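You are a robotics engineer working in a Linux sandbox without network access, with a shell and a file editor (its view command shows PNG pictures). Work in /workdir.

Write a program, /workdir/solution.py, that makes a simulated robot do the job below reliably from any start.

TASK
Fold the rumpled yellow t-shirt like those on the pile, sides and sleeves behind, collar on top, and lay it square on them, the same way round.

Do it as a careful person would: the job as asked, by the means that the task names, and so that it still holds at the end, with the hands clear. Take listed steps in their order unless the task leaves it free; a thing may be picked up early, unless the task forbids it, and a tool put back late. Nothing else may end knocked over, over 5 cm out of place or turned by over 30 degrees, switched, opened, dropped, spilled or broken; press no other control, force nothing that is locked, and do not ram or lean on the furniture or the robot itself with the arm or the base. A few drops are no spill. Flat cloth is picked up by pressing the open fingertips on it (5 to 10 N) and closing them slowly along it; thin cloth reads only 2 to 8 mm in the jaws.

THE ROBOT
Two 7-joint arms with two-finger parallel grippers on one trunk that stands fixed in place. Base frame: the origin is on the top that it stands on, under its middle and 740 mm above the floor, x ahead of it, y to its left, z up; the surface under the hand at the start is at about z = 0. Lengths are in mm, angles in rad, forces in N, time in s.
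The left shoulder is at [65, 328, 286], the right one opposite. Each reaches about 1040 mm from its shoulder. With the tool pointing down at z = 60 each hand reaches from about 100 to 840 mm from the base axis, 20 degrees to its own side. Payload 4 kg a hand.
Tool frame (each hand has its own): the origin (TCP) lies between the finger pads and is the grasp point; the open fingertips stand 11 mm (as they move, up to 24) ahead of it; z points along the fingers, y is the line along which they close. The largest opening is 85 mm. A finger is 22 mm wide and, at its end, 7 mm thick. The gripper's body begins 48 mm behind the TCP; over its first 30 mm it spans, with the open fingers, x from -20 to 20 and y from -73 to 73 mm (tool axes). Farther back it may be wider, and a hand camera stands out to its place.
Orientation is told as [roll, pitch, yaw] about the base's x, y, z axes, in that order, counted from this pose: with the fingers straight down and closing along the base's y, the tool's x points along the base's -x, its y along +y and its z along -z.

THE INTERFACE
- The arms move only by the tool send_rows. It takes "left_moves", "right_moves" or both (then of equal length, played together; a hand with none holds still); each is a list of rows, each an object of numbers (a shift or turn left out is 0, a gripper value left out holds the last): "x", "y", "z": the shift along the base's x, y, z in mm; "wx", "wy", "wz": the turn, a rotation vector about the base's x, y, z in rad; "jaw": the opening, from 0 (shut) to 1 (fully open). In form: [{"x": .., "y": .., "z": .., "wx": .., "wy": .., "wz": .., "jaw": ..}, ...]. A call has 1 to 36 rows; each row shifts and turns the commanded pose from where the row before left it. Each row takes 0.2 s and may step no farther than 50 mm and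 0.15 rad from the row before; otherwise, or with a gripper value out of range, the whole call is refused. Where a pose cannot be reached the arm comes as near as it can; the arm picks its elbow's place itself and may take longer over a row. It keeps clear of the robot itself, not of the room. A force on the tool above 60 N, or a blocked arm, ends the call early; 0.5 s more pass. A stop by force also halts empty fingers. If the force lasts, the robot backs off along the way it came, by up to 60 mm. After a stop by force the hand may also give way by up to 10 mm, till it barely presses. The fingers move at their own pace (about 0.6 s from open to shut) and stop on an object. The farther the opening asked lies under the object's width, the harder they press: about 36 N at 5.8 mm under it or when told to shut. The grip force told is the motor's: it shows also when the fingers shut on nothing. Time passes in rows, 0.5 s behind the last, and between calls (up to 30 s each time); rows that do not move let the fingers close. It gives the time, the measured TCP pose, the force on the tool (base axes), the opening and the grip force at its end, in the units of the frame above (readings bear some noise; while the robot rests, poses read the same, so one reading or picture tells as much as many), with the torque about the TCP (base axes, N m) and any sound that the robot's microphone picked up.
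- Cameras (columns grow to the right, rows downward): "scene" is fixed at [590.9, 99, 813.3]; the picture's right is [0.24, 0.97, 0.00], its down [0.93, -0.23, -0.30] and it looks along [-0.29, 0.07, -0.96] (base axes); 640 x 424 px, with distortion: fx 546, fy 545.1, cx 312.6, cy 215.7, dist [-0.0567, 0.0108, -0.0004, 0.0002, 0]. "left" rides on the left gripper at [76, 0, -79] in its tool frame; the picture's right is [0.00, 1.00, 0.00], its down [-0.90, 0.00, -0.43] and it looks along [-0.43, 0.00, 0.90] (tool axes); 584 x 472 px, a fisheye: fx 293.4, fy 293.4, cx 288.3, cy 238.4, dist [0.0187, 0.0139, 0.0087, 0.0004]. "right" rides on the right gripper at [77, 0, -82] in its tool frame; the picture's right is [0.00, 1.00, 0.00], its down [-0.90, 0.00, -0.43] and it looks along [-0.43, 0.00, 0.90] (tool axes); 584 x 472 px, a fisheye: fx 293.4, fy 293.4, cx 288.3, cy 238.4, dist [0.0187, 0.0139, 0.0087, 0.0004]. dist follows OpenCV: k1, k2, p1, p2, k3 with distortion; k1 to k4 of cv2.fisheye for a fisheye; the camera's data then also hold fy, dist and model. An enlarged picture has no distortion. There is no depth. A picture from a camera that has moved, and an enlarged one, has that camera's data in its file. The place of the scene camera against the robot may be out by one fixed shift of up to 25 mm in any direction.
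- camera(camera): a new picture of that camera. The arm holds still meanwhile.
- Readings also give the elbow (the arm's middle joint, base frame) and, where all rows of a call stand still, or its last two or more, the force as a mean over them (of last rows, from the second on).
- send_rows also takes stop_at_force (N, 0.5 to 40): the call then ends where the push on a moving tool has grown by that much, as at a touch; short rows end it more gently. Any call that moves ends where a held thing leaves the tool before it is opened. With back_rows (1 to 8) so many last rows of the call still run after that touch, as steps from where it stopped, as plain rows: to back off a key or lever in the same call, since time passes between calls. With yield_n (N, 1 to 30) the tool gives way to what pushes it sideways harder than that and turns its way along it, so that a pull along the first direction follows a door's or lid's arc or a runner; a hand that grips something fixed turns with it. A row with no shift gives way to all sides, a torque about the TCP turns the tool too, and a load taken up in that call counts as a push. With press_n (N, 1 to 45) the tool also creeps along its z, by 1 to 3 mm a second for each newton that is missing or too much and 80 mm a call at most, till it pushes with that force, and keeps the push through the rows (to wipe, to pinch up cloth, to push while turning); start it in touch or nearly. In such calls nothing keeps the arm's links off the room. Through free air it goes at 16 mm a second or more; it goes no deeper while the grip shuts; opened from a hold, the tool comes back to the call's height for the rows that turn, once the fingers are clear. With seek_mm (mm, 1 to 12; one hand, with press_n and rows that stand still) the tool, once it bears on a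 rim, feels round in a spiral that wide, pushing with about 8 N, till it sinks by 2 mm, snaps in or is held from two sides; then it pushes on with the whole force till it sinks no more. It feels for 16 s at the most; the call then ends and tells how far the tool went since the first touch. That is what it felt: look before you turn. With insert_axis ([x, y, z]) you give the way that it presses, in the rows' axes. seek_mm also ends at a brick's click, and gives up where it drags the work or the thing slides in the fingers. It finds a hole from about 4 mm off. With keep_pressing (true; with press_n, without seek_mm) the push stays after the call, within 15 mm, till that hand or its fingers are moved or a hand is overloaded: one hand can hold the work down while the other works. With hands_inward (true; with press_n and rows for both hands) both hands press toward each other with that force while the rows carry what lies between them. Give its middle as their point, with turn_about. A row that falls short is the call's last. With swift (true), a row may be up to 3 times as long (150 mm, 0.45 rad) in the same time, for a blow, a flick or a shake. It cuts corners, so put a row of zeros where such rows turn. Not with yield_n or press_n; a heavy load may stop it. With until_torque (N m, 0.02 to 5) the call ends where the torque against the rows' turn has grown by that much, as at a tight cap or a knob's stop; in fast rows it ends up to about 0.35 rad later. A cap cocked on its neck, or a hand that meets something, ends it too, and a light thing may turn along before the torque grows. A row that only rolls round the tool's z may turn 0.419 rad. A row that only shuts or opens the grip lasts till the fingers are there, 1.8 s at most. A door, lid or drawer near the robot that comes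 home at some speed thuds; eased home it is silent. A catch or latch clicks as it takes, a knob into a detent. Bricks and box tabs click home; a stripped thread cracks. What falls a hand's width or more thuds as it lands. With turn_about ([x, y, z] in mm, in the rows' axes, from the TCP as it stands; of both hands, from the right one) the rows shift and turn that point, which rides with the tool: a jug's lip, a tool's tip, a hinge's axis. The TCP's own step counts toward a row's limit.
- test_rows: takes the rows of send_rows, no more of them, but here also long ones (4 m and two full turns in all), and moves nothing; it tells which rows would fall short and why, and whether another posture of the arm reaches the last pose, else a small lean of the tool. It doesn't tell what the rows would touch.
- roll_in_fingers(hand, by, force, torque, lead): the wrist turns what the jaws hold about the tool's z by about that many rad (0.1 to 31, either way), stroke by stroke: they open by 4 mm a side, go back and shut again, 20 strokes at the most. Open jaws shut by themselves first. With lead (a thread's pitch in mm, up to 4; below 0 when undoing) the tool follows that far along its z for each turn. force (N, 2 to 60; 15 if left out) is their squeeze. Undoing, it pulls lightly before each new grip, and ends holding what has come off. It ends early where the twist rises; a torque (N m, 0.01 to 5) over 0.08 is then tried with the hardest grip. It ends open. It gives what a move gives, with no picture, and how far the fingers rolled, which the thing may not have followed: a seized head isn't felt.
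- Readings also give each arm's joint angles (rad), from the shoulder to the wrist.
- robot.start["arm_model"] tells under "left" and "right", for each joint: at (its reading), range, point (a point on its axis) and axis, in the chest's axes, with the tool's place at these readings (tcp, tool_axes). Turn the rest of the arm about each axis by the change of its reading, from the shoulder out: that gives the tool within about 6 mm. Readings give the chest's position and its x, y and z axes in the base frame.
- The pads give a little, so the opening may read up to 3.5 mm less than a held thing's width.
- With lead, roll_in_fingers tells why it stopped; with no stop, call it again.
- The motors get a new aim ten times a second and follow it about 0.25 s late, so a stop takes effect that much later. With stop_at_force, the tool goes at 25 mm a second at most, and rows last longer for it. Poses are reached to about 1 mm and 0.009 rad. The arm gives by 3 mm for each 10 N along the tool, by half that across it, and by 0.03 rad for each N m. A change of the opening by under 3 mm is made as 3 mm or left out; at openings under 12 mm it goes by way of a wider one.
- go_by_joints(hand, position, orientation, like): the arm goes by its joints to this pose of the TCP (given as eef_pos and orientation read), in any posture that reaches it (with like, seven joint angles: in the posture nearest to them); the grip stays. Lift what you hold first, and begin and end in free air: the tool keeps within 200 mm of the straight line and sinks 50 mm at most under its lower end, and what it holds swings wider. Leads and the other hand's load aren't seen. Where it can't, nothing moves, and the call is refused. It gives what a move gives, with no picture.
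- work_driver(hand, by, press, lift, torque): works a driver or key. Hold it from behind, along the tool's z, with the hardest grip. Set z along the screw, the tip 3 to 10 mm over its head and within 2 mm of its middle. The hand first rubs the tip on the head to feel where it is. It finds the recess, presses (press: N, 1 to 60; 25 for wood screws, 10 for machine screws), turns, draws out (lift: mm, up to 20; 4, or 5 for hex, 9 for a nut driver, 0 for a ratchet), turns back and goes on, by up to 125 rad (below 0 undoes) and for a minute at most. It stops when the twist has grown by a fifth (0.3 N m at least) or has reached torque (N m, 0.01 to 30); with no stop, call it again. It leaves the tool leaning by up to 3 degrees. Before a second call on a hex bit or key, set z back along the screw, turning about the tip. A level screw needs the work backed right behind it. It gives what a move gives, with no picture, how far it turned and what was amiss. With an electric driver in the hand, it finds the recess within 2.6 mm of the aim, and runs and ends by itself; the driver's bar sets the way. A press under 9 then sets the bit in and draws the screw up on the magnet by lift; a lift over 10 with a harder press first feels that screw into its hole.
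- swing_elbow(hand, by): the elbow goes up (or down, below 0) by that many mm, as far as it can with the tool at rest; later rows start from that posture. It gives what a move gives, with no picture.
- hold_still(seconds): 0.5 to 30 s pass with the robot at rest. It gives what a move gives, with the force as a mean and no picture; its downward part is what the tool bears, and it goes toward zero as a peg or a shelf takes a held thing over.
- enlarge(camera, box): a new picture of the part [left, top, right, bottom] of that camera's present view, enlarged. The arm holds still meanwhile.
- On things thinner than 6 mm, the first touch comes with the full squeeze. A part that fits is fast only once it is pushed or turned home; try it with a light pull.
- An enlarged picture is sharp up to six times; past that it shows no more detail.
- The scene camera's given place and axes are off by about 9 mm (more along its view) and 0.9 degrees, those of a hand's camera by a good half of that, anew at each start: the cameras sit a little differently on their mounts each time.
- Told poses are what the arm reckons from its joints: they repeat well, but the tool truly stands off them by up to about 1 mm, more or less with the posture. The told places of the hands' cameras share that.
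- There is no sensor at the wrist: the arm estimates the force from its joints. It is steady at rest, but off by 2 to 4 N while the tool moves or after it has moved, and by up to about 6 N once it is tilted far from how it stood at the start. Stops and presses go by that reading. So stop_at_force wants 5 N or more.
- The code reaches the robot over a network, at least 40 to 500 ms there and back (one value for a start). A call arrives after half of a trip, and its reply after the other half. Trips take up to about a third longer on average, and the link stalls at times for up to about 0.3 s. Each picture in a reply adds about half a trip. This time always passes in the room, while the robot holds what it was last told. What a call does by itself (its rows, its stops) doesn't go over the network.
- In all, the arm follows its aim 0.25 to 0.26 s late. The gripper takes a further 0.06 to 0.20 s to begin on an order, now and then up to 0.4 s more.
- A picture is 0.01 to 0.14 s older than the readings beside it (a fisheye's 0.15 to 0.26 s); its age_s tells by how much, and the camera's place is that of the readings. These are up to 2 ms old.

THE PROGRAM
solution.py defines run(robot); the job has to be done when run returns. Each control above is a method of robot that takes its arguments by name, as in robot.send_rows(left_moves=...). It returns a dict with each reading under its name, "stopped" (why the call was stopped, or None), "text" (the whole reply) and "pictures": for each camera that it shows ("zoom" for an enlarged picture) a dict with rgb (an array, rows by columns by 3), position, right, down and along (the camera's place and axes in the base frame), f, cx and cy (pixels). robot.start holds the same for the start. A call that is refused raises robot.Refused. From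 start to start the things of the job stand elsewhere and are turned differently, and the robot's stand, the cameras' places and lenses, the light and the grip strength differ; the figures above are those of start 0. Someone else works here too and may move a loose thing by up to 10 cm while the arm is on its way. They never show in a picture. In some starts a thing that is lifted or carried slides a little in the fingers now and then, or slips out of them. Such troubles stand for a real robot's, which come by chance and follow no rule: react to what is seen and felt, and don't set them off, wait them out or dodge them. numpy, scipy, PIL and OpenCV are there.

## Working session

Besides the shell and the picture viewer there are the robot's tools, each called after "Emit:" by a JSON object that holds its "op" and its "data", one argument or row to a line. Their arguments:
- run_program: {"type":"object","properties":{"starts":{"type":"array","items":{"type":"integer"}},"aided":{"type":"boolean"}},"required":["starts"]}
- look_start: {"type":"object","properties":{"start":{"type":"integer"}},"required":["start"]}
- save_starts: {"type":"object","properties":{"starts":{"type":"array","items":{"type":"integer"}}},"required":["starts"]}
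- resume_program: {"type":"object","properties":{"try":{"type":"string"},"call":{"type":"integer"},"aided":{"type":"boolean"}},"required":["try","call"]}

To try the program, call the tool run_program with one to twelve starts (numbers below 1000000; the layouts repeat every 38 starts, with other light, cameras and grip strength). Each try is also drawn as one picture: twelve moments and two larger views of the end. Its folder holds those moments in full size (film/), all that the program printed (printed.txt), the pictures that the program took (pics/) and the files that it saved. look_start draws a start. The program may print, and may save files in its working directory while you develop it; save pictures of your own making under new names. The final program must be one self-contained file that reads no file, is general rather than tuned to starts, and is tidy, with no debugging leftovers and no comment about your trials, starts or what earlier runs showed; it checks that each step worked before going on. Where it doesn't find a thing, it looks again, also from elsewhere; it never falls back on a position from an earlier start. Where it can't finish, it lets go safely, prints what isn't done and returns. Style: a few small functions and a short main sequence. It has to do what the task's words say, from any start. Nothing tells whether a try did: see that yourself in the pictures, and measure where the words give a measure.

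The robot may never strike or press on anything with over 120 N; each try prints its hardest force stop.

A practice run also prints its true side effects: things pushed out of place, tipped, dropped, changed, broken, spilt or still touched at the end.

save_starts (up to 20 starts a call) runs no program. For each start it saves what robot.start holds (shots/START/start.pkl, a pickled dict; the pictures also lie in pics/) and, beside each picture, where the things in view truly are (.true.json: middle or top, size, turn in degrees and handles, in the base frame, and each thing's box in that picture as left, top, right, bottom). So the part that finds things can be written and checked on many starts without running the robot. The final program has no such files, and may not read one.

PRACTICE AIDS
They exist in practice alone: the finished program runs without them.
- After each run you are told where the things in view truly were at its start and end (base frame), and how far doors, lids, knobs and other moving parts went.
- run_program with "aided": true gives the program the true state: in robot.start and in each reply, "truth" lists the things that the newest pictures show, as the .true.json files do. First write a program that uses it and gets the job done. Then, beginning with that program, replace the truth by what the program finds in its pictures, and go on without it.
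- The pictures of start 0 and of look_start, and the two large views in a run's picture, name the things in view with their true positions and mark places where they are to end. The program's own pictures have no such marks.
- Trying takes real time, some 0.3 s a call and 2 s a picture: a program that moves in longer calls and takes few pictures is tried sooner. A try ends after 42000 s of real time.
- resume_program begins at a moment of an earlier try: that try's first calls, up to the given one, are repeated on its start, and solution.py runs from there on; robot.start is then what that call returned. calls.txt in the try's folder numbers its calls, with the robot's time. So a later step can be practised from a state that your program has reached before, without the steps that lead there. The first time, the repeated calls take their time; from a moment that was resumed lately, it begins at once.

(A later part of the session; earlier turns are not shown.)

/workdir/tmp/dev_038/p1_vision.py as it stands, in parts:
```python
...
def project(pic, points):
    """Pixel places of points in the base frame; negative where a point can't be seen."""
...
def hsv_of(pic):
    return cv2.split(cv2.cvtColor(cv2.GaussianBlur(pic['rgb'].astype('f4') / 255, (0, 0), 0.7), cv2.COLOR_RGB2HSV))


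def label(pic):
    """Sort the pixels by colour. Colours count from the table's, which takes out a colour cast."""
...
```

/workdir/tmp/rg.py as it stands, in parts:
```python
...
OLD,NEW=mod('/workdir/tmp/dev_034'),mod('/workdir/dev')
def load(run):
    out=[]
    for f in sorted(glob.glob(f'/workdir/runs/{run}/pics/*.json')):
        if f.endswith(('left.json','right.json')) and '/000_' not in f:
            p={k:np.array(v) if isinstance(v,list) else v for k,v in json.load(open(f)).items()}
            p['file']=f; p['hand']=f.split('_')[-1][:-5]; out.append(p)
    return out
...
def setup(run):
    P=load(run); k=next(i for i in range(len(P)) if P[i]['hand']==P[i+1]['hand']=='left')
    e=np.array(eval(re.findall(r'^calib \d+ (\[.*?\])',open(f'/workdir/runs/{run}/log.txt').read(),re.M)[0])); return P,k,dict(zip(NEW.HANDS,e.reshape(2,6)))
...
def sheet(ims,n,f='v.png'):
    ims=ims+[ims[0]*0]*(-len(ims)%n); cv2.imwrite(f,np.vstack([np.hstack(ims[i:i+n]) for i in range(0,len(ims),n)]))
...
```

View /workdir/tmp/v.png

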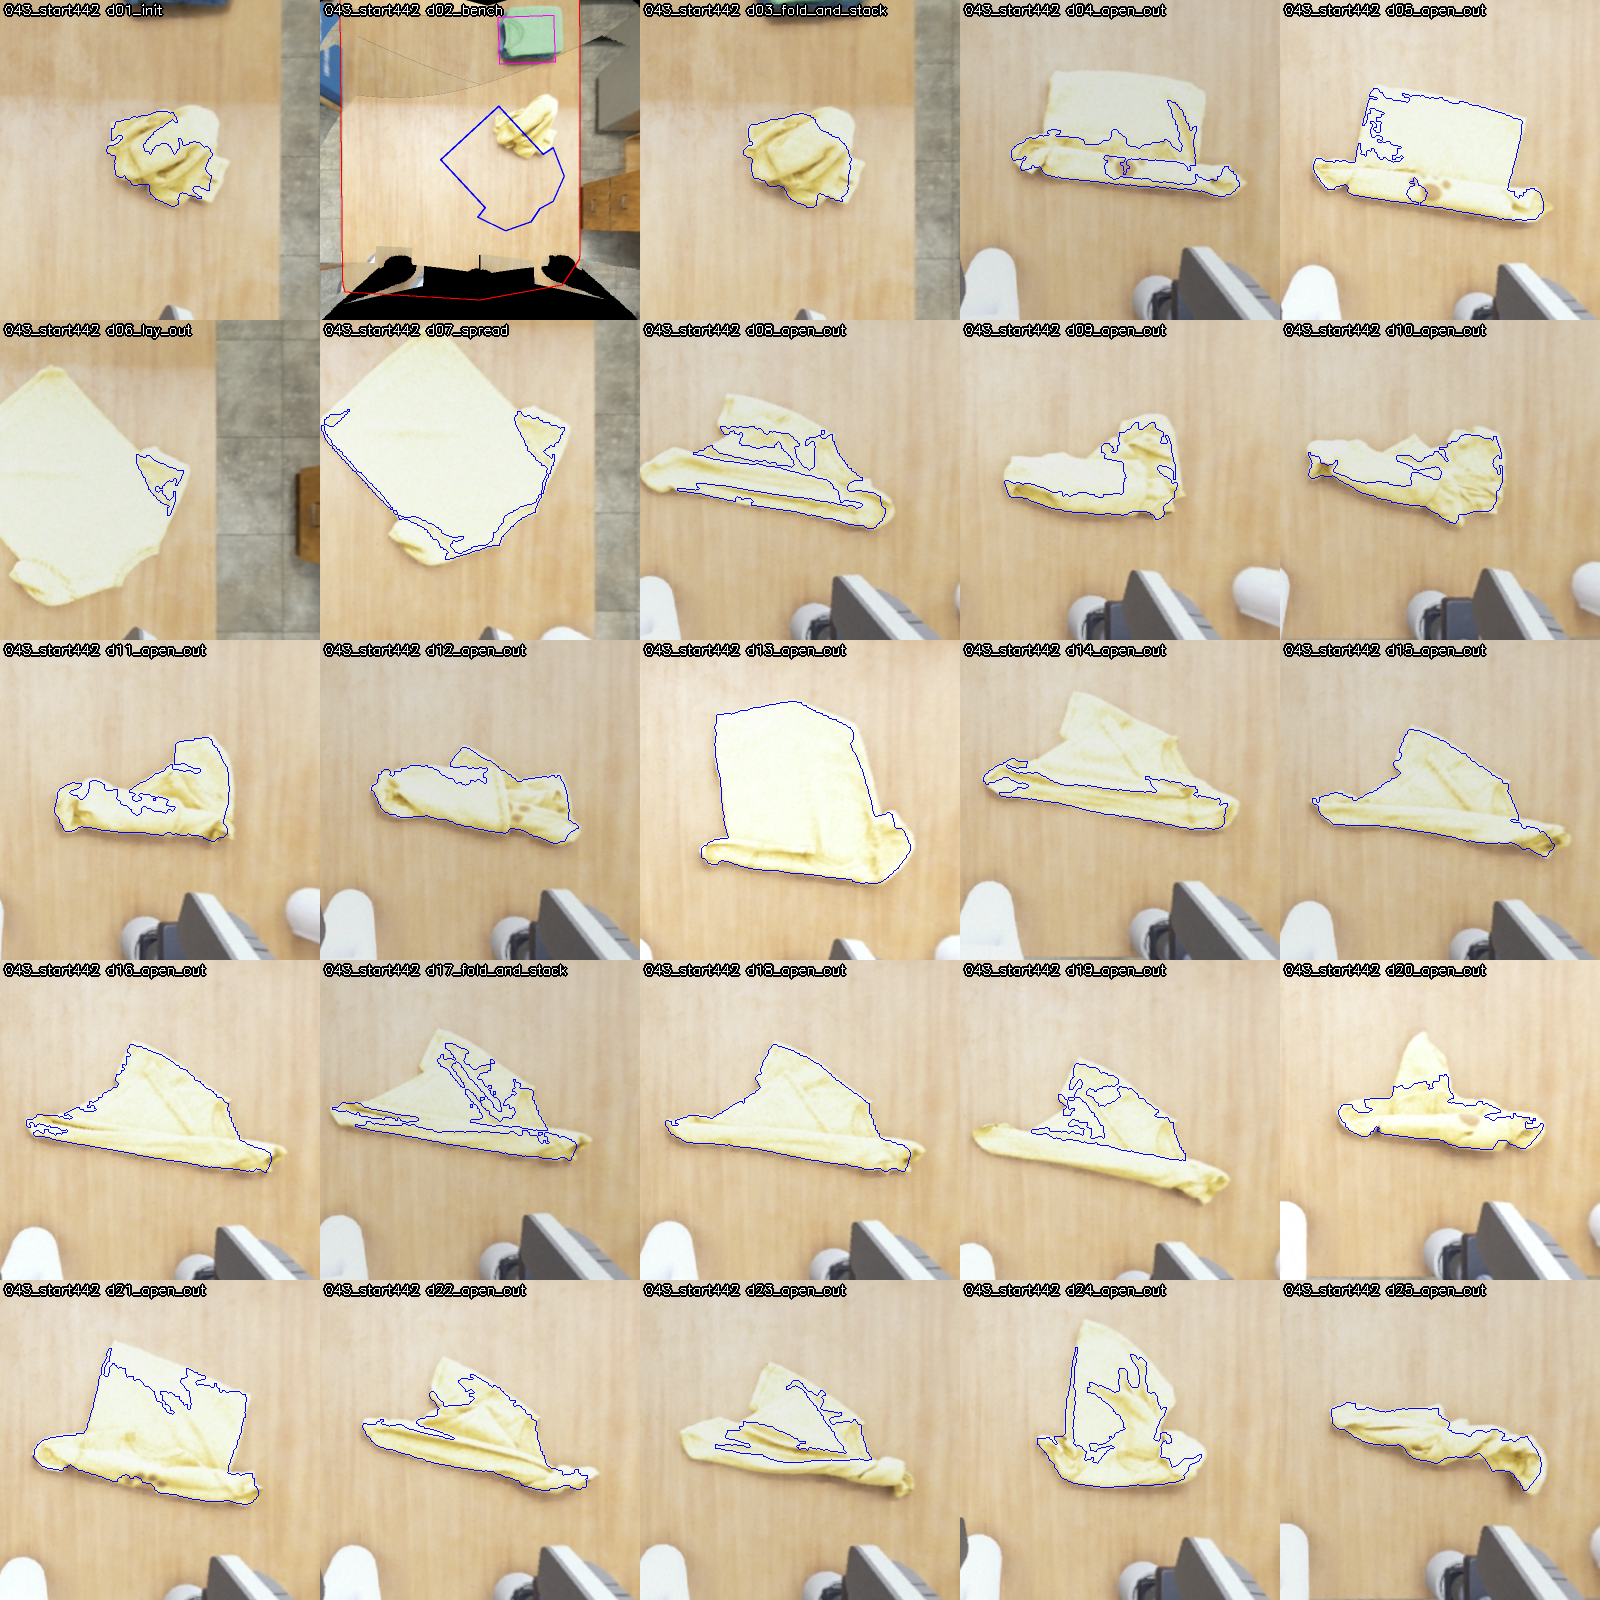

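```bash
cd /workdir/tmp; cat rg.py lv.py; ls ../runs/043_start442/pics | head -70 | tr '\n' ' '; ls ../shots | wc -l; ls ../shots | tr '\n' ' '; nproc
```

```text
# regression of the shirt's patch: old code against new, with optional extra gain
import sys,glob,json,re,types,pickle,numpy as np,cv2,time
def mod(d):
    m=types.ModuleType('m'); exec(''.join(open(d+'/'+f).read() for f in ('p1_vision.py','p0_debug.py','p2_motion.py','p3_look.py')),m.__dict__); m.log=lambda *a:None; return m
OLD,NEW=mod('/workdir/tmp/dev_034'),mod('/workdir/dev')
def load(run):
    out=[]
    for f in sorted(glob.glob(f'/workdir/runs/{run}/pics/*.json')):
        if f.endswith(('left.json','right.json')) and '/000_' not in f:
            p={k:np.array(v) if isinstance(v,list) else v for k,v in json.load(open(f)).items()}
            p['file']=f; p['hand']=f.split('_')[-1][:-5]; out.append(p)
    return out
ST=pickle.load(open('/workdir/shots/0/start.pkl','rb')); ARM={h:NEW.Arm(ST,h) for h in NEW.HANDS}; POSTS=np.array([[0,0],ARM['left'].foot,ARM['right'].foot])
def aim(p):
    z=.9*p['along']-.43*p['down']; x=-.43*p['along']-.9*p['down']; t=p['position']-76*x+103*z
    return NEW.pose(t[:2],t[2],0,NEW.unit(z[:2])*np.arccos(min(1,-z[2])))
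def full(M,p,other=None,gain=1,E=None):
    p=dict(p); p['rgb']=np.clip(cv2.imread(p['file'][:-4]+'png')[...,::-1]*float(gain),0,255).astype('u1'); p['labels']=M.label(p); links=[[[0,0,0],[0,0,600]]]
    for h,arm in ARM.items():
        a=aim(p) if h==p['hand'] else aim(other) if other else NEW.pose(arm.foot*[1,1.15]+[330,0],376)
        j=[[*arm.foot,0],arm.shoulder,*arm.elbow_and_wrist(a)]; links+=zip(j,j[1:]+[a[:3]]*(h!=p['hand']))
    pts=np.vstack([np.linspace(a,b,12) for a,b in links])
    for u,v,far in zip(*M.project(p,pts),M.length(pts-p['position'])):
        if u!=-99: cv2.circle(p['labels'],(int(u),int(v)),int(p['f']*62/far),0,-1)
    return M.corrected(p,E[p['hand']]) if E else p
def two(M,P,i,gain=(1,1),E=None): return [full(M,P[i],P[i+1],gain[0],E),full(M,P[i+1],P[i],gain[1],E)]
def setup(run):
    P=load(run); k=next(i for i in range(len(P)) if P[i]['hand']==P[i+1]['hand']=='left')
    e=np.array(eval(re.findall(r'^calib \d+ (\[.*?\])',open(f'/workdir/runs/{run}/log.txt').read(),re.M)[0])); return P,k,dict(zip(NEW.HANDS,e.reshape(2,6)))
no=lambda p:int(p['file'].split('/')[-1][:3])
def pairs(P,k): return [i for i in range(k,len(P)-1) if P[i]['hand']=='left' and P[i+1]['hand']=='right' and no(P[i+1])-no(P[i])==1]
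def spot_of(P,i): return np.mean([aim(p)[:2]+450*NEW.pointing(aim(p))[:2] for p in P[i:i+2]],0)
def tile(p,masks,text,z=4):
    im=NEW.from_above(p,p['rgb'],z,1)[...,::-1].copy()
    for m,c in zip(masks,[(255,0,0),(0,0,255)]): cv2.drawContours(im,cv2.findContours(m.astype('u1'),0,1)[0],-1,c,1)
    c=np.argwhere(masks[0]|masks[-1]).mean(0).astype(int) if (masks[0]|masks[-1]).any() else [330,400]
    im=np.pad(im,((150,150),(150,150),(0,0)))[c[0]:c[0]+300,c[1]:c[1]+300][::-1,::-1].copy(); cv2.putText(im,text,(2,12),0,.42,(0,0,0),1); return im
def sheet(ims,n,f='v.png'):
    ims=ims+[ims[0]*0]*(-len(ims)%n); cv2.imwrite(f,np.vstack([np.hstack(ims[i:i+n]) for i in range(0,len(ims),n)]))
def gap(a,b):
    from scipy import ndimage as nd
    return 2*max(nd.distance_transform_edt(~a)[b].max(initial=0),nd.distance_transform_edt(~b)[a].max(initial=0))
if __name__=='__main__':
    target=eval(sys.argv[1]); ims=[]
    for run in sys.argv[2:]:
        P,k,E=setup(run); ref=two(OLD,P,k+4); gain=[max(1,t/np.median(p['rgb'][...,0][p['labels']==OLD.WOOD])) if t else 1 for p,t in zip(ref,target)]
        ro=OLD.table_room([p for i in range(k+4,k+12,2) for p in two(OLD,P,i,E=E)],POSTS); rn=NEW.table_room([p for i in range(k+4,k+12,2) for p in two(NEW,P,i,gain,E)],POSTS); out=[]
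        for i in pairs(P,k+12)[:12]:
            a=OLD.patch(two(OLD,P,i,E=E),OLD.YELLOW,4)
            if a.sum()<1000 or NEW.length(NEW.GRID[a].mean(0)-spot_of(P,i))>210: continue
            pics=two(NEW,P,i,gain,E); b=NEW.shirt_patch(pics,4,rn>0); out.append(round(gap(a,b)))
            if out[-1]>10: ims.append(tile(pics[0],[a,b],f'{run} {i} {out[-1]}'))
        print(run,np.round(gain,2),'table',round(gap(ro>0,rn>0)),out,flush=True)
    if ims: sheet(ims[:24],6)
import sys; from rg import *
run=sys.argv[1]; P,k,E=setup(run); ims=[]
col=np.array([[0,0,0],[255,255,255],[128,128,128],[60,110,170],[0,255,255],[0,200,0]],'u1')
for n in map(int,sys.argv[2:]):
    i=next(i for i in range(len(P)) if no(P[i])==n)
    for p in two(NEW,P,i,E=E): ims+= [p['rgb'][...,::-1],col[p['labels']]]
sheet(ims,4 if len(ims)>4 else 2)
000_left.json 000_left.png 000_right.json 000_right.png 000_scene.json 000_scene.png 006_left.json 006_left.png 007_right.json 007_right.png 010_left.json 010_left.png 011_right.json 011_right.png 014_left.json 014_left.png 017_left.json 017_left.png 019_right.json 019_right.png 023_right.json 023_right.png 026_left.json 026_left.png 027_right.json 027_right.png 029_left.json 029_left.png 030_right.json 030_right.png 037_left.json 037_left.png 038_right.json 038_right.png 044_left.json 044_left.png 045_right.json 045_right.png 048_left.json 048_left.png 049_right.json 049_right.png 052_left.json 052_left.png 053_right.json 053_right.png 076_left.json 076_left.png 077_right.json 077_right.png 098_left.json 098_left.png 099_right.json 099_right.png 101_left.json 101_left.png 102_right.json 102_right.png 113_left.json 113_left.png 114_right.json 114_right.png 117_left.json 117_left.png 118_right.json 118_right.png 133_left.json 133_left.png 134_right.json 134_right.png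 83
0 1 10 11 117 12 13 14 15 155 16 17 18 19 193 2 20 21 22 23 24 25 26 27 28 29 3 30 300 301 302 303 304 305 306 307 308 309 31 310 311 312 313 314 315 316 317 318 319 32 320 321 322 323 324 325 326 327 328 329 33 330 331 332 333 334 335 336 337 338 339 34 35 36 37 4 41 5 6 7 79 8 9 2
```

```bash
cd /workdir/tmp; python3 lv.py 043_start442 52 76 113; cat > px.py <<'P'
import sys; from rg import *
run=sys.argv[1]; P,k,E=setup(run)
for n,spots in eval(sys.argv[2]).items():
    i=next(i for i in range(len(P)) if no(P[i])==n)
    for p in two(NEW,P,i,E=E):
        h,s,v=NEW.hsv_of(p); w=p['labels']==3; print(n,p['hand'],'wood',np.median(p['rgb'][w],0),[round(float(np.median(a[w])),2) for a in(h,s,v)])
        for xy in spots:
            u,vv=(int(a[0]) for a in NEW.project(p,np.array([[*xy,4.]]))); sl=np.s_[vv-4:vv+5,u-4:u+5]
            print('   ',xy,p['rgb'][sl].mean((0,1)).round(),[(round(float(a[sl].mean()),2),round(float(a[sl].std()),3)) for a in(h,s,v)],np.bincount(p['labels'][sl].ravel(),minlength=6))
P
python3 px.py 043_start442 "{76:[(400,50),(450,0),(600,0),(400,300)],113:[(450,-100),(550,0),(400,-150),(450,250),(750,0)]}"
```

```text
76 left wood [200. 181. 152.] [37.13, 0.24, 0.78]
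    (400, 50) [218. 220. 209.] [(74.24, 2.119), (0.05, 0.004), (0.86, 0.003)] [ 0 43 38  0  0  0]
    (450, 0) [211. 208. 190.] [(55.86, 14.37), (0.11, 0.048), (0.83, 0.026)] [ 0 41  2 38  0  0]
    (600, 0) [204. 193. 173.] [(38.17, 0.817), (0.15, 0.007), (0.8, 0.005)] [ 0  0  0 81  0  0]
    (400, 300) [206. 192. 170.] [(37.66, 0.923), (0.17, 0.005), (0.81, 0.004)] [ 0  0  0 81  0  0]
76 right wood [208. 196. 174.] [40.42, 0.16, 0.82]
    (400, 50) [224. 233. 232.] [(174.97, 6.14), (0.04, 0.002), (0.92, 0.002)] [ 0  0 81  0  0  0]
    (450, 0) [221. 223. 214.] [(101.74, 51.178), (0.06, 0.031), (0.88, 0.037)] [ 0  8 47 26  0  0]
    (600, 0) [216. 212. 201.] [(44.73, 1.739), (0.07, 0.008), (0.85, 0.004)] [ 0  0  0 81  0  0]
    (400, 300) [205. 194. 169.] [(42.11, 1.178), (0.18, 0.015), (0.8, 0.004)] [ 0  0  0 81  0  0]
113 left wood [223. 202. 168.] [37.43, 0.25, 0.87]
    (450, -100) [240. 243. 228.] [(74.37, 2.084), (0.06, 0.005), (0.95, 0.003)] [ 0 81  0  0  0  0]
    (550, 0) [239. 242. 228.] [(74.13, 1.641), (0.06, 0.006), (0.95, 0.003)] [ 0 77  4  0  0  0]
    (400, -150) [241. 244. 230.] [(74.18, 1.9), (0.06, 0.003), (0.96, 0.002)] [ 0 81  0  0  0  0]
    (450, 250) [229. 213. 185.] [(38.13, 0.644), (0.19, 0.019), (0.9, 0.009)] [ 0  0  0 81  0  0]
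    (750, 0) [210. 187. 149.] [(37.24, 0.58), (0.29, 0.012), (0.83, 0.006)] [ 0  0  0 81  0  0]
113 right wood [202. 189. 160.] [40.27, 0.21, 0.79]
    (450, -100) [222. 233. 229.] [(158.84, 6.111), (0.04, 0.002), (0.91, 0.003)] [ 0  0 81  0  0  0]
    (550, 0) [221. 232. 229.] [(165.2, 6.139), (0.04, 0.002), (0.91, 0.003)] [ 0  0 81  0  0  0]
    (400, -150) [224. 234. 231.] [(160.85, 3.837), (0.04, 0.001), (0.92, 0.002)] [ 0  0 81  0  0  0]
    (450, 250) [205. 196. 176.] [(42.64, 1.722), (0.14, 0.013), (0.8, 0.008)] [ 0  0  0 81  0  0]
    (750, 0) [199. 181. 145.] [(40.08, 0.491), (0.27, 0.007), (0.78, 0.007)] [ 0  0  0 81  0  0]
```

View /workdir/tmp/v.png

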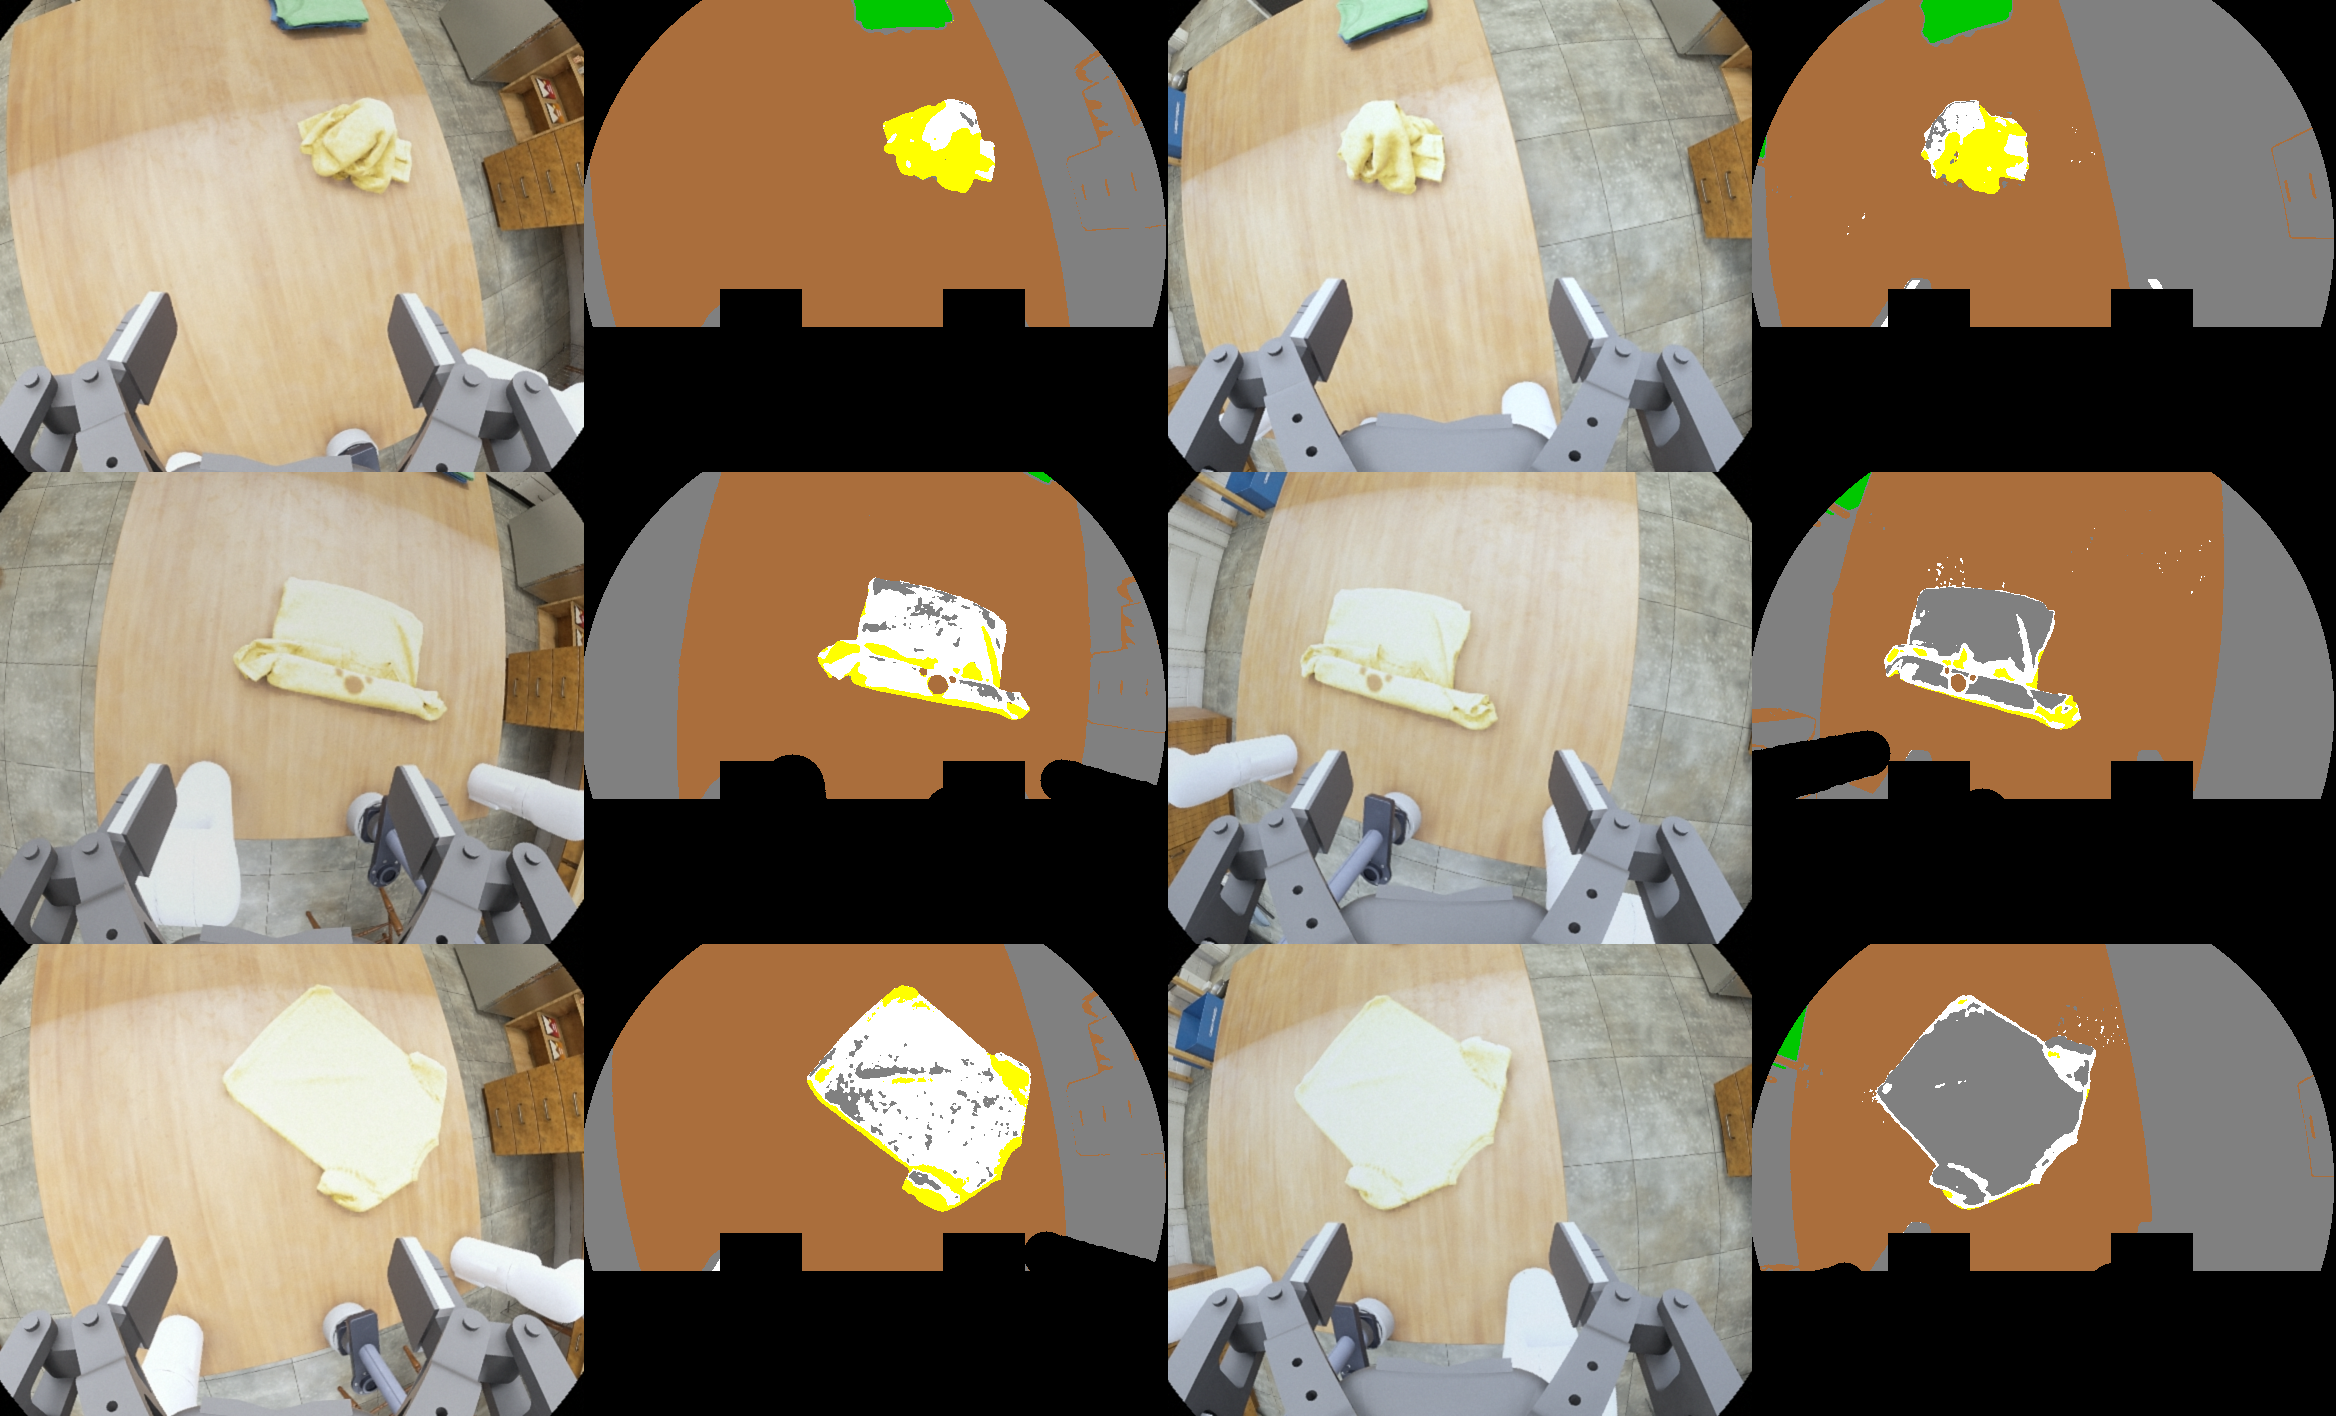

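Emit:
{"op": "save_starts", "data": {
  "starts": [1000,1001,1002,1003,1004,1005,1006,1007,1008,1009,1010,1011,1012,1013,1014,1015,1016,1017,1018,1019]
}}

```text
shots/1000: start.pkl, pics/000_scene.true.json, pics/000_right.true.json, pics/000_left.true.json
shots/1001: start.pkl, pics/000_scene.true.json, pics/000_right.true.json, pics/000_left.true.json
shots/1002: start.pkl, pics/000_scene.true.json, pics/000_right.true.json, pics/000_left.true.json
shots/1003: start.pkl, pics/000_scene.true.json, pics/000_right.true.json, pics/000_left.true.json
shots/1004: start.pkl, pics/000_scene.true.json, pics/000_right.true.json, pics/000_left.true.json
shots/1005: start.pkl, pics/000_scene.true.json, pics/000_right.true.json, pics/000_left.true.json
shots/1006: start.pkl, pics/000_scene.true.json, pics/000_right.true.json, pics/000_left.true.json
shots/1007: start.pkl, pics/000_scene.true.json, pics/000_right.true.json, pics/000_left.true.json
shots/1008: start.pkl, pics/000_scene.true.json, pics/000_right.true.json, pics/000_left.true.json
shots/1009: start.pkl, pics/000_scene.true.json, pics/000_right.true.json, pics/000_left.true.json
shots/1010: start.pkl, pics/000_scene.true.json, pics/000_right.true.json, pics/000_left.true.json
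shots/1011: start.pkl, pics/000_scene.true.json, pics/000_right.true.json, pics/000_left.true.json
shots/1012: start.pkl, pics/000_scene.true.json, pics/000_right.true.json, pics/000_left.true.json
shots/1013: start.pkl, pics/000_scene.true.json, pics/000_right.true.json, pics/000_left.true.json
shots/1014: start.pkl, pics/000_scene.true.json, pics/000_right.true.json, pics/000_left.true.json
shots/1015: start.pkl, pics/000_scene.true.json, pics/000_right.true.json, pics/000_left.true.json
shots/1016: start.pkl, pics/000_scene.true.json, pics/000_right.true.json, pics/000_left.true.json
shots/1017: start.pkl, pics/000_scene.true.json, pics/000_right.true.json, pics/000_left.true.json
shots/1018: start.pkl, pics/000_scene.true.json, pics/000_right.true.json, pics/000_left.true.json
shots/1019: start.pkl, pics/000_scene.true.json, pics/000_right.true.json, pics/000_left.true.json
```

```bash
cd /workdir; ls shots/1000/pics; cat shots/1000/pics/000_scene.true.json | head -c 900
```

```text
000_left.json
000_left.png
000_left.true.json
000_right.json
000_right.png
000_right.true.json
000_scene.json
000_scene.png
000_scene.true.json
{"time_s": 0.0, "things": [{"name": "yellow t-shirt", "centre": [568.0, -3.0, 32.0], "corners": [[523.0, -122.0, 8.0], [611.0, -103.0, 2.0], [583.0, 118.0, 4.0], [528.0, 103.0, 4.0]], "top_z": 111.0, "own_corners": [[507.0, 47.0, 1.0], [565.0, 4.0, 1.0], [537.0, -109.0, 1.0], [580.0, 91.0, 1.0]], "lies_open": 0.2, "neck": [614.0, -76.0, 5.0], "box": [274, 275, 424, 385]}]}
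```

Emit:
{"op": "save_starts", "data": {
  "starts": [1020,1021,1022,1023,1024,1025,1026,1027,1028,1029,1030,1031,1032,1033,1034,1035,1036,1037,1038,1039]
}}

```text
shots/1020: start.pkl, pics/000_scene.true.json, pics/000_right.true.json, pics/000_left.true.json
shots/1021: start.pkl, pics/000_scene.true.json, pics/000_right.true.json, pics/000_left.true.json
shots/1022: start.pkl, pics/000_scene.true.json, pics/000_right.true.json, pics/000_left.true.json
shots/1023: start.pkl, pics/000_scene.true.json, pics/000_right.true.json, pics/000_left.true.json
shots/1024: start.pkl, pics/000_scene.true.json, pics/000_right.true.json, pics/000_left.true.json
shots/1025: start.pkl, pics/000_scene.true.json, pics/000_right.true.json, pics/000_left.true.json
shots/1026: start.pkl, pics/000_scene.true.json, pics/000_right.true.json, pics/000_left.true.json
shots/1027: start.pkl, pics/000_scene.true.json, pics/000_right.true.json, pics/000_left.true.json
shots/1028: start.pkl, pics/000_scene.true.json, pics/000_right.true.json, pics/000_left.true.json
shots/1029: start.pkl, pics/000_scene.true.json, pics/000_right.true.json, pics/000_left.true.json
shots/1030: start.pkl, pics/000_scene.true.json, pics/000_right.true.json, pics/000_left.true.json
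shots/1031: start.pkl, pics/000_scene.true.json, pics/000_right.true.json, pics/000_left.true.json
shots/1032: start.pkl, pics/000_scene.true.json, pics/000_right.true.json, pics/000_left.true.json
shots/1033: start.pkl, pics/000_scene.true.json, pics/000_right.true.json, pics/000_left.true.json
shots/1034: start.pkl, pics/000_scene.true.json, pics/000_right.true.json, pics/000_left.true.json
shots/1035: start.pkl, pics/000_scene.true.json, pics/000_right.true.json, pics/000_left.true.json
shots/1036: start.pkl, pics/000_scene.true.json, pics/000_right.true.json, pics/000_left.true.json
shots/1037: start.pkl, pics/000_scene.true.json, pics/000_right.true.json, pics/000_left.true.json
shots/1038: start.pkl, pics/000_scene.true.json, pics/000_right.true.json, pics/000_left.true.json
shots/1039: start.pkl, pics/000_scene.true.json, pics/000_right.true.json, pics/000_left.true.json
```

Emit:
{"op": "save_starts", "data": {
  "starts": [1040,1041,1042,1043,1044,1045,1046,1047,1048,1049,1050,1051,1052,1053,1054,1055,1056,1057,1058,1059]
}}

```text
shots/1040: start.pkl, pics/000_scene.true.json, pics/000_right.true.json, pics/000_left.true.json
shots/1041: start.pkl, pics/000_scene.true.json, pics/000_right.true.json, pics/000_left.true.json
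shots/1042: start.pkl, pics/000_scene.true.json, pics/000_right.true.json, pics/000_left.true.json
shots/1043: start.pkl, pics/000_scene.true.json, pics/000_right.true.json, pics/000_left.true.json
shots/1044: start.pkl, pics/000_scene.true.json, pics/000_right.true.json, pics/000_left.true.json
shots/1045: start.pkl, pics/000_scene.true.json, pics/000_right.true.json, pics/000_left.true.json
shots/1046: start.pkl, pics/000_scene.true.json, pics/000_right.true.json, pics/000_left.true.json
shots/1047: start.pkl, pics/000_scene.true.json, pics/000_right.true.json, pics/000_left.true.json
shots/1048: start.pkl, pics/000_scene.true.json, pics/000_right.true.json, pics/000_left.true.json
shots/1049: start.pkl, pics/000_scene.true.json, pics/000_right.true.json, pics/000_left.true.json
shots/1050: start.pkl, pics/000_scene.true.json, pics/000_right.true.json, pics/000_left.true.json
shots/1051: start.pkl, pics/000_scene.true.json, pics/000_right.true.json, pics/000_left.true.json
shots/1052: start.pkl, pics/000_scene.true.json, pics/000_right.true.json, pics/000_left.true.json
shots/1053: start.pkl, pics/000_scene.true.json, pics/000_right.true.json, pics/000_left.true.json
shots/1054: start.pkl, pics/000_scene.true.json, pics/000_right.true.json, pics/000_left.true.json
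shots/1055: start.pkl, pics/000_scene.true.json, pics/000_right.true.json, pics/000_left.true.json
shots/1056: start.pkl, pics/000_scene.true.json, pics/000_right.true.json, pics/000_left.true.json
shots/1057: start.pkl, pics/000_scene.true.json, pics/000_right.true.json, pics/000_left.true.json
shots/1058: start.pkl, pics/000_scene.true.json, pics/000_right.true.json, pics/000_left.true.json
shots/1059: start.pkl, pics/000_scene.true.json, pics/000_right.true.json, pics/000_left.true.json
```

Emit:
{"op": "save_starts", "data": {
  "starts": [1060,1061,1062,1063,1064,1065,1066,1067,1068,1069,1070,1071,1072,1073,1074,1075,1076,1077,1078,1079]
}}

```text
shots/1060: start.pkl, pics/000_scene.true.json, pics/000_right.true.json, pics/000_left.true.json
shots/1061: start.pkl, pics/000_scene.true.json, pics/000_right.true.json, pics/000_left.true.json
shots/1062: start.pkl, pics/000_scene.true.json, pics/000_right.true.json, pics/000_left.true.json
shots/1063: start.pkl, pics/000_scene.true.json, pics/000_right.true.json, pics/000_left.true.json
shots/1064: start.pkl, pics/000_scene.true.json, pics/000_right.true.json, pics/000_left.true.json
shots/1065: start.pkl, pics/000_scene.true.json, pics/000_right.true.json, pics/000_left.true.json
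shots/1066: start.pkl, pics/000_scene.true.json, pics/000_right.true.json, pics/000_left.true.json
shots/1067: start.pkl, pics/000_scene.true.json, pics/000_right.true.json, pics/000_left.true.json
shots/1068: start.pkl, pics/000_scene.true.json, pics/000_right.true.json, pics/000_left.true.json
shots/1069: start.pkl, pics/000_scene.true.json, pics/000_right.true.json, pics/000_left.true.json
shots/1070: start.pkl, pics/000_scene.true.json, pics/000_right.true.json, pics/000_left.true.json
shots/1071: start.pkl, pics/000_scene.true.json, pics/000_right.true.json, pics/000_left.true.json
shots/1072: start.pkl, pics/000_scene.true.json, pics/000_right.true.json, pics/000_left.true.json
shots/1073: start.pkl, pics/000_scene.true.json, pics/000_right.true.json, pics/000_left.true.json
shots/1074: start.pkl, pics/000_scene.true.json, pics/000_right.true.json, pics/000_left.true.json
shots/1075: start.pkl, pics/000_scene.true.json, pics/000_right.true.json, pics/000_left.true.json
shots/1076: start.pkl, pics/000_scene.true.json, pics/000_right.true.json, pics/000_left.true.json
shots/1077: start.pkl, pics/000_scene.true.json, pics/000_right.true.json, pics/000_left.true.json
shots/1078: start.pkl, pics/000_scene.true.json, pics/000_right.true.json, pics/000_left.true.json
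shots/1079: start.pkl, pics/000_scene.true.json, pics/000_right.true.json, pics/000_left.true.json
```

Emit:
{"op": "save_starts", "data": {
  "starts": [1080,1081,1082,1083,1084,1085,1086,1087,1088,1089,1090,1091,1092,1093,1094,1095,1096,442,55,231]
}}

```text
shots/1080: start.pkl, pics/000_scene.true.json, pics/000_right.true.json, pics/000_left.true.json
shots/1081: start.pkl, pics/000_scene.true.json, pics/000_right.true.json, pics/000_left.true.json
shots/1082: start.pkl, pics/000_scene.true.json, pics/000_right.true.json, pics/000_left.true.json
shots/1083: start.pkl, pics/000_scene.true.json, pics/000_right.true.json, pics/000_left.true.json
shots/1084: start.pkl, pics/000_scene.true.json, pics/000_right.true.json, pics/000_left.true.json
shots/1085: start.pkl, pics/000_scene.true.json, pics/000_right.true.json, pics/000_left.true.json
shots/1086: start.pkl, pics/000_scene.true.json, pics/000_right.true.json, pics/000_left.true.json
shots/1087: start.pkl, pics/000_scene.true.json, pics/000_right.true.json, pics/000_left.true.json
shots/1088: start.pkl, pics/000_scene.true.json, pics/000_right.true.json, pics/000_left.true.json
shots/1089: start.pkl, pics/000_scene.true.json, pics/000_right.true.json, pics/000_left.true.json
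shots/1090: start.pkl, pics/000_scene.true.json, pics/000_right.true.json, pics/000_left.true.json
shots/1091: start.pkl, pics/000_scene.true.json, pics/000_right.true.json, pics/000_left.true.json
shots/1092: start.pkl, pics/000_scene.true.json, pics/000_right.true.json, pics/000_left.true.json
shots/1093: start.pkl, pics/000_scene.true.json, pics/000_right.true.json, pics/000_left.true.json
shots/1094: start.pkl, pics/000_scene.true.json, pics/000_right.true.json, pics/000_left.true.json
shots/1095: start.pkl, pics/000_scene.true.json, pics/000_right.true.json, pics/000_left.true.json
shots/1096: start.pkl, pics/000_scene.true.json, pics/000_right.true.json, pics/000_left.true.json
shots/442: start.pkl, pics/000_scene.true.json, pics/000_right.true.json, pics/000_left.true.json
shots/55: start.pkl, pics/000_scene.true.json, pics/000_right.true.json, pics/000_left.true.json
shots/231: start.pkl, pics/000_scene.true.json, pics/000_right.true.json, pics/000_left.true.json
```

```bash
cd /workdir/tmp; cat > sun.py <<'P'
import glob,json,cv2,numpy as np,sys
from rg import NEW,sheet
R=[]
for d in glob.glob('/workdir/shots/*'):
    s=int(d.split('/')[-1]); v=[]
    for c in('left','right'):
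        p={k:np.array(x) if isinstance(x,list) else x for k,x in json.load(open(f'{d}/pics/000_{c}.json')).items()}; p['rgb']=cv2.imread(f'{d}/pics/000_{c}.png')[...,::-1]
        L=NEW.label(p); h,sa,va=NEW.hsv_of(p); w=cv2.erode((L==3).astype('u1'),np.ones((9,9)))>0
        if w.sum()>3000: v.append(np.percentile(sa[w],[5,50]))
    R.append((*np.min(v,0),s))
R.sort(); print(len(R),[(s,s%38,round(float(a),2),round(float(b),2)) for a,b,s in R[:30]],np.percentile([r[0] for r in R],[25,50,75,100]))
ims=[]
for a,b,s in R[:15]:
    for c in('scene','right'):
        im=cv2.resize(cv2.imread(f'/workdir/shots/{s}/pics/000_{c}.png'),(330,240),interpolation=3); cv2.putText(im,f'{s} L{s%38}',(3,14),0,.5,(0,0,255),2); ims.append(im)
sheet(ims,6)
P
python3 sun.py
```

```text
183 [(442, 24, 0.09, 0.17), (1050, 24, 0.11, 0.18), (1088, 24, 0.13, 0.22), (328, 24, 0.14, 0.2), (1049, 23, 0.14, 0.37), (24, 24, 0.15, 0.23), (1034, 8, 0.17, 0.2), (325, 21, 0.17, 0.25), (1058, 32, 0.17, 0.27), (21, 21, 0.19, 0.27), (1077, 13, 0.19, 0.26), (320, 16, 0.2, 0.26), (1038, 12, 0.21, 0.29), (1085, 21, 0.21, 0.28), (1022, 34, 0.21, 0.3), (1010, 22, 0.21, 0.27), (3, 3, 0.22, 0.27), (1028, 2, 0.22, 0.27), (1067, 3, 0.22, 0.29), (1025, 37, 0.23, 0.31), (1070, 6, 0.23, 0.3), (13, 13, 0.23, 0.3), (1012, 24, 0.23, 0.32), (301, 35, 0.23, 0.32), (324, 20, 0.24, 0.3), (10, 10, 0.24, 0.3), (1029, 3, 0.24, 0.28), (1001, 13, 0.24, 0.32), (329, 25, 0.24, 0.31), (117, 3, 0.25, 0.31)] [0.25808364 0.29231486 0.32277504 0.3910878 ]
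```

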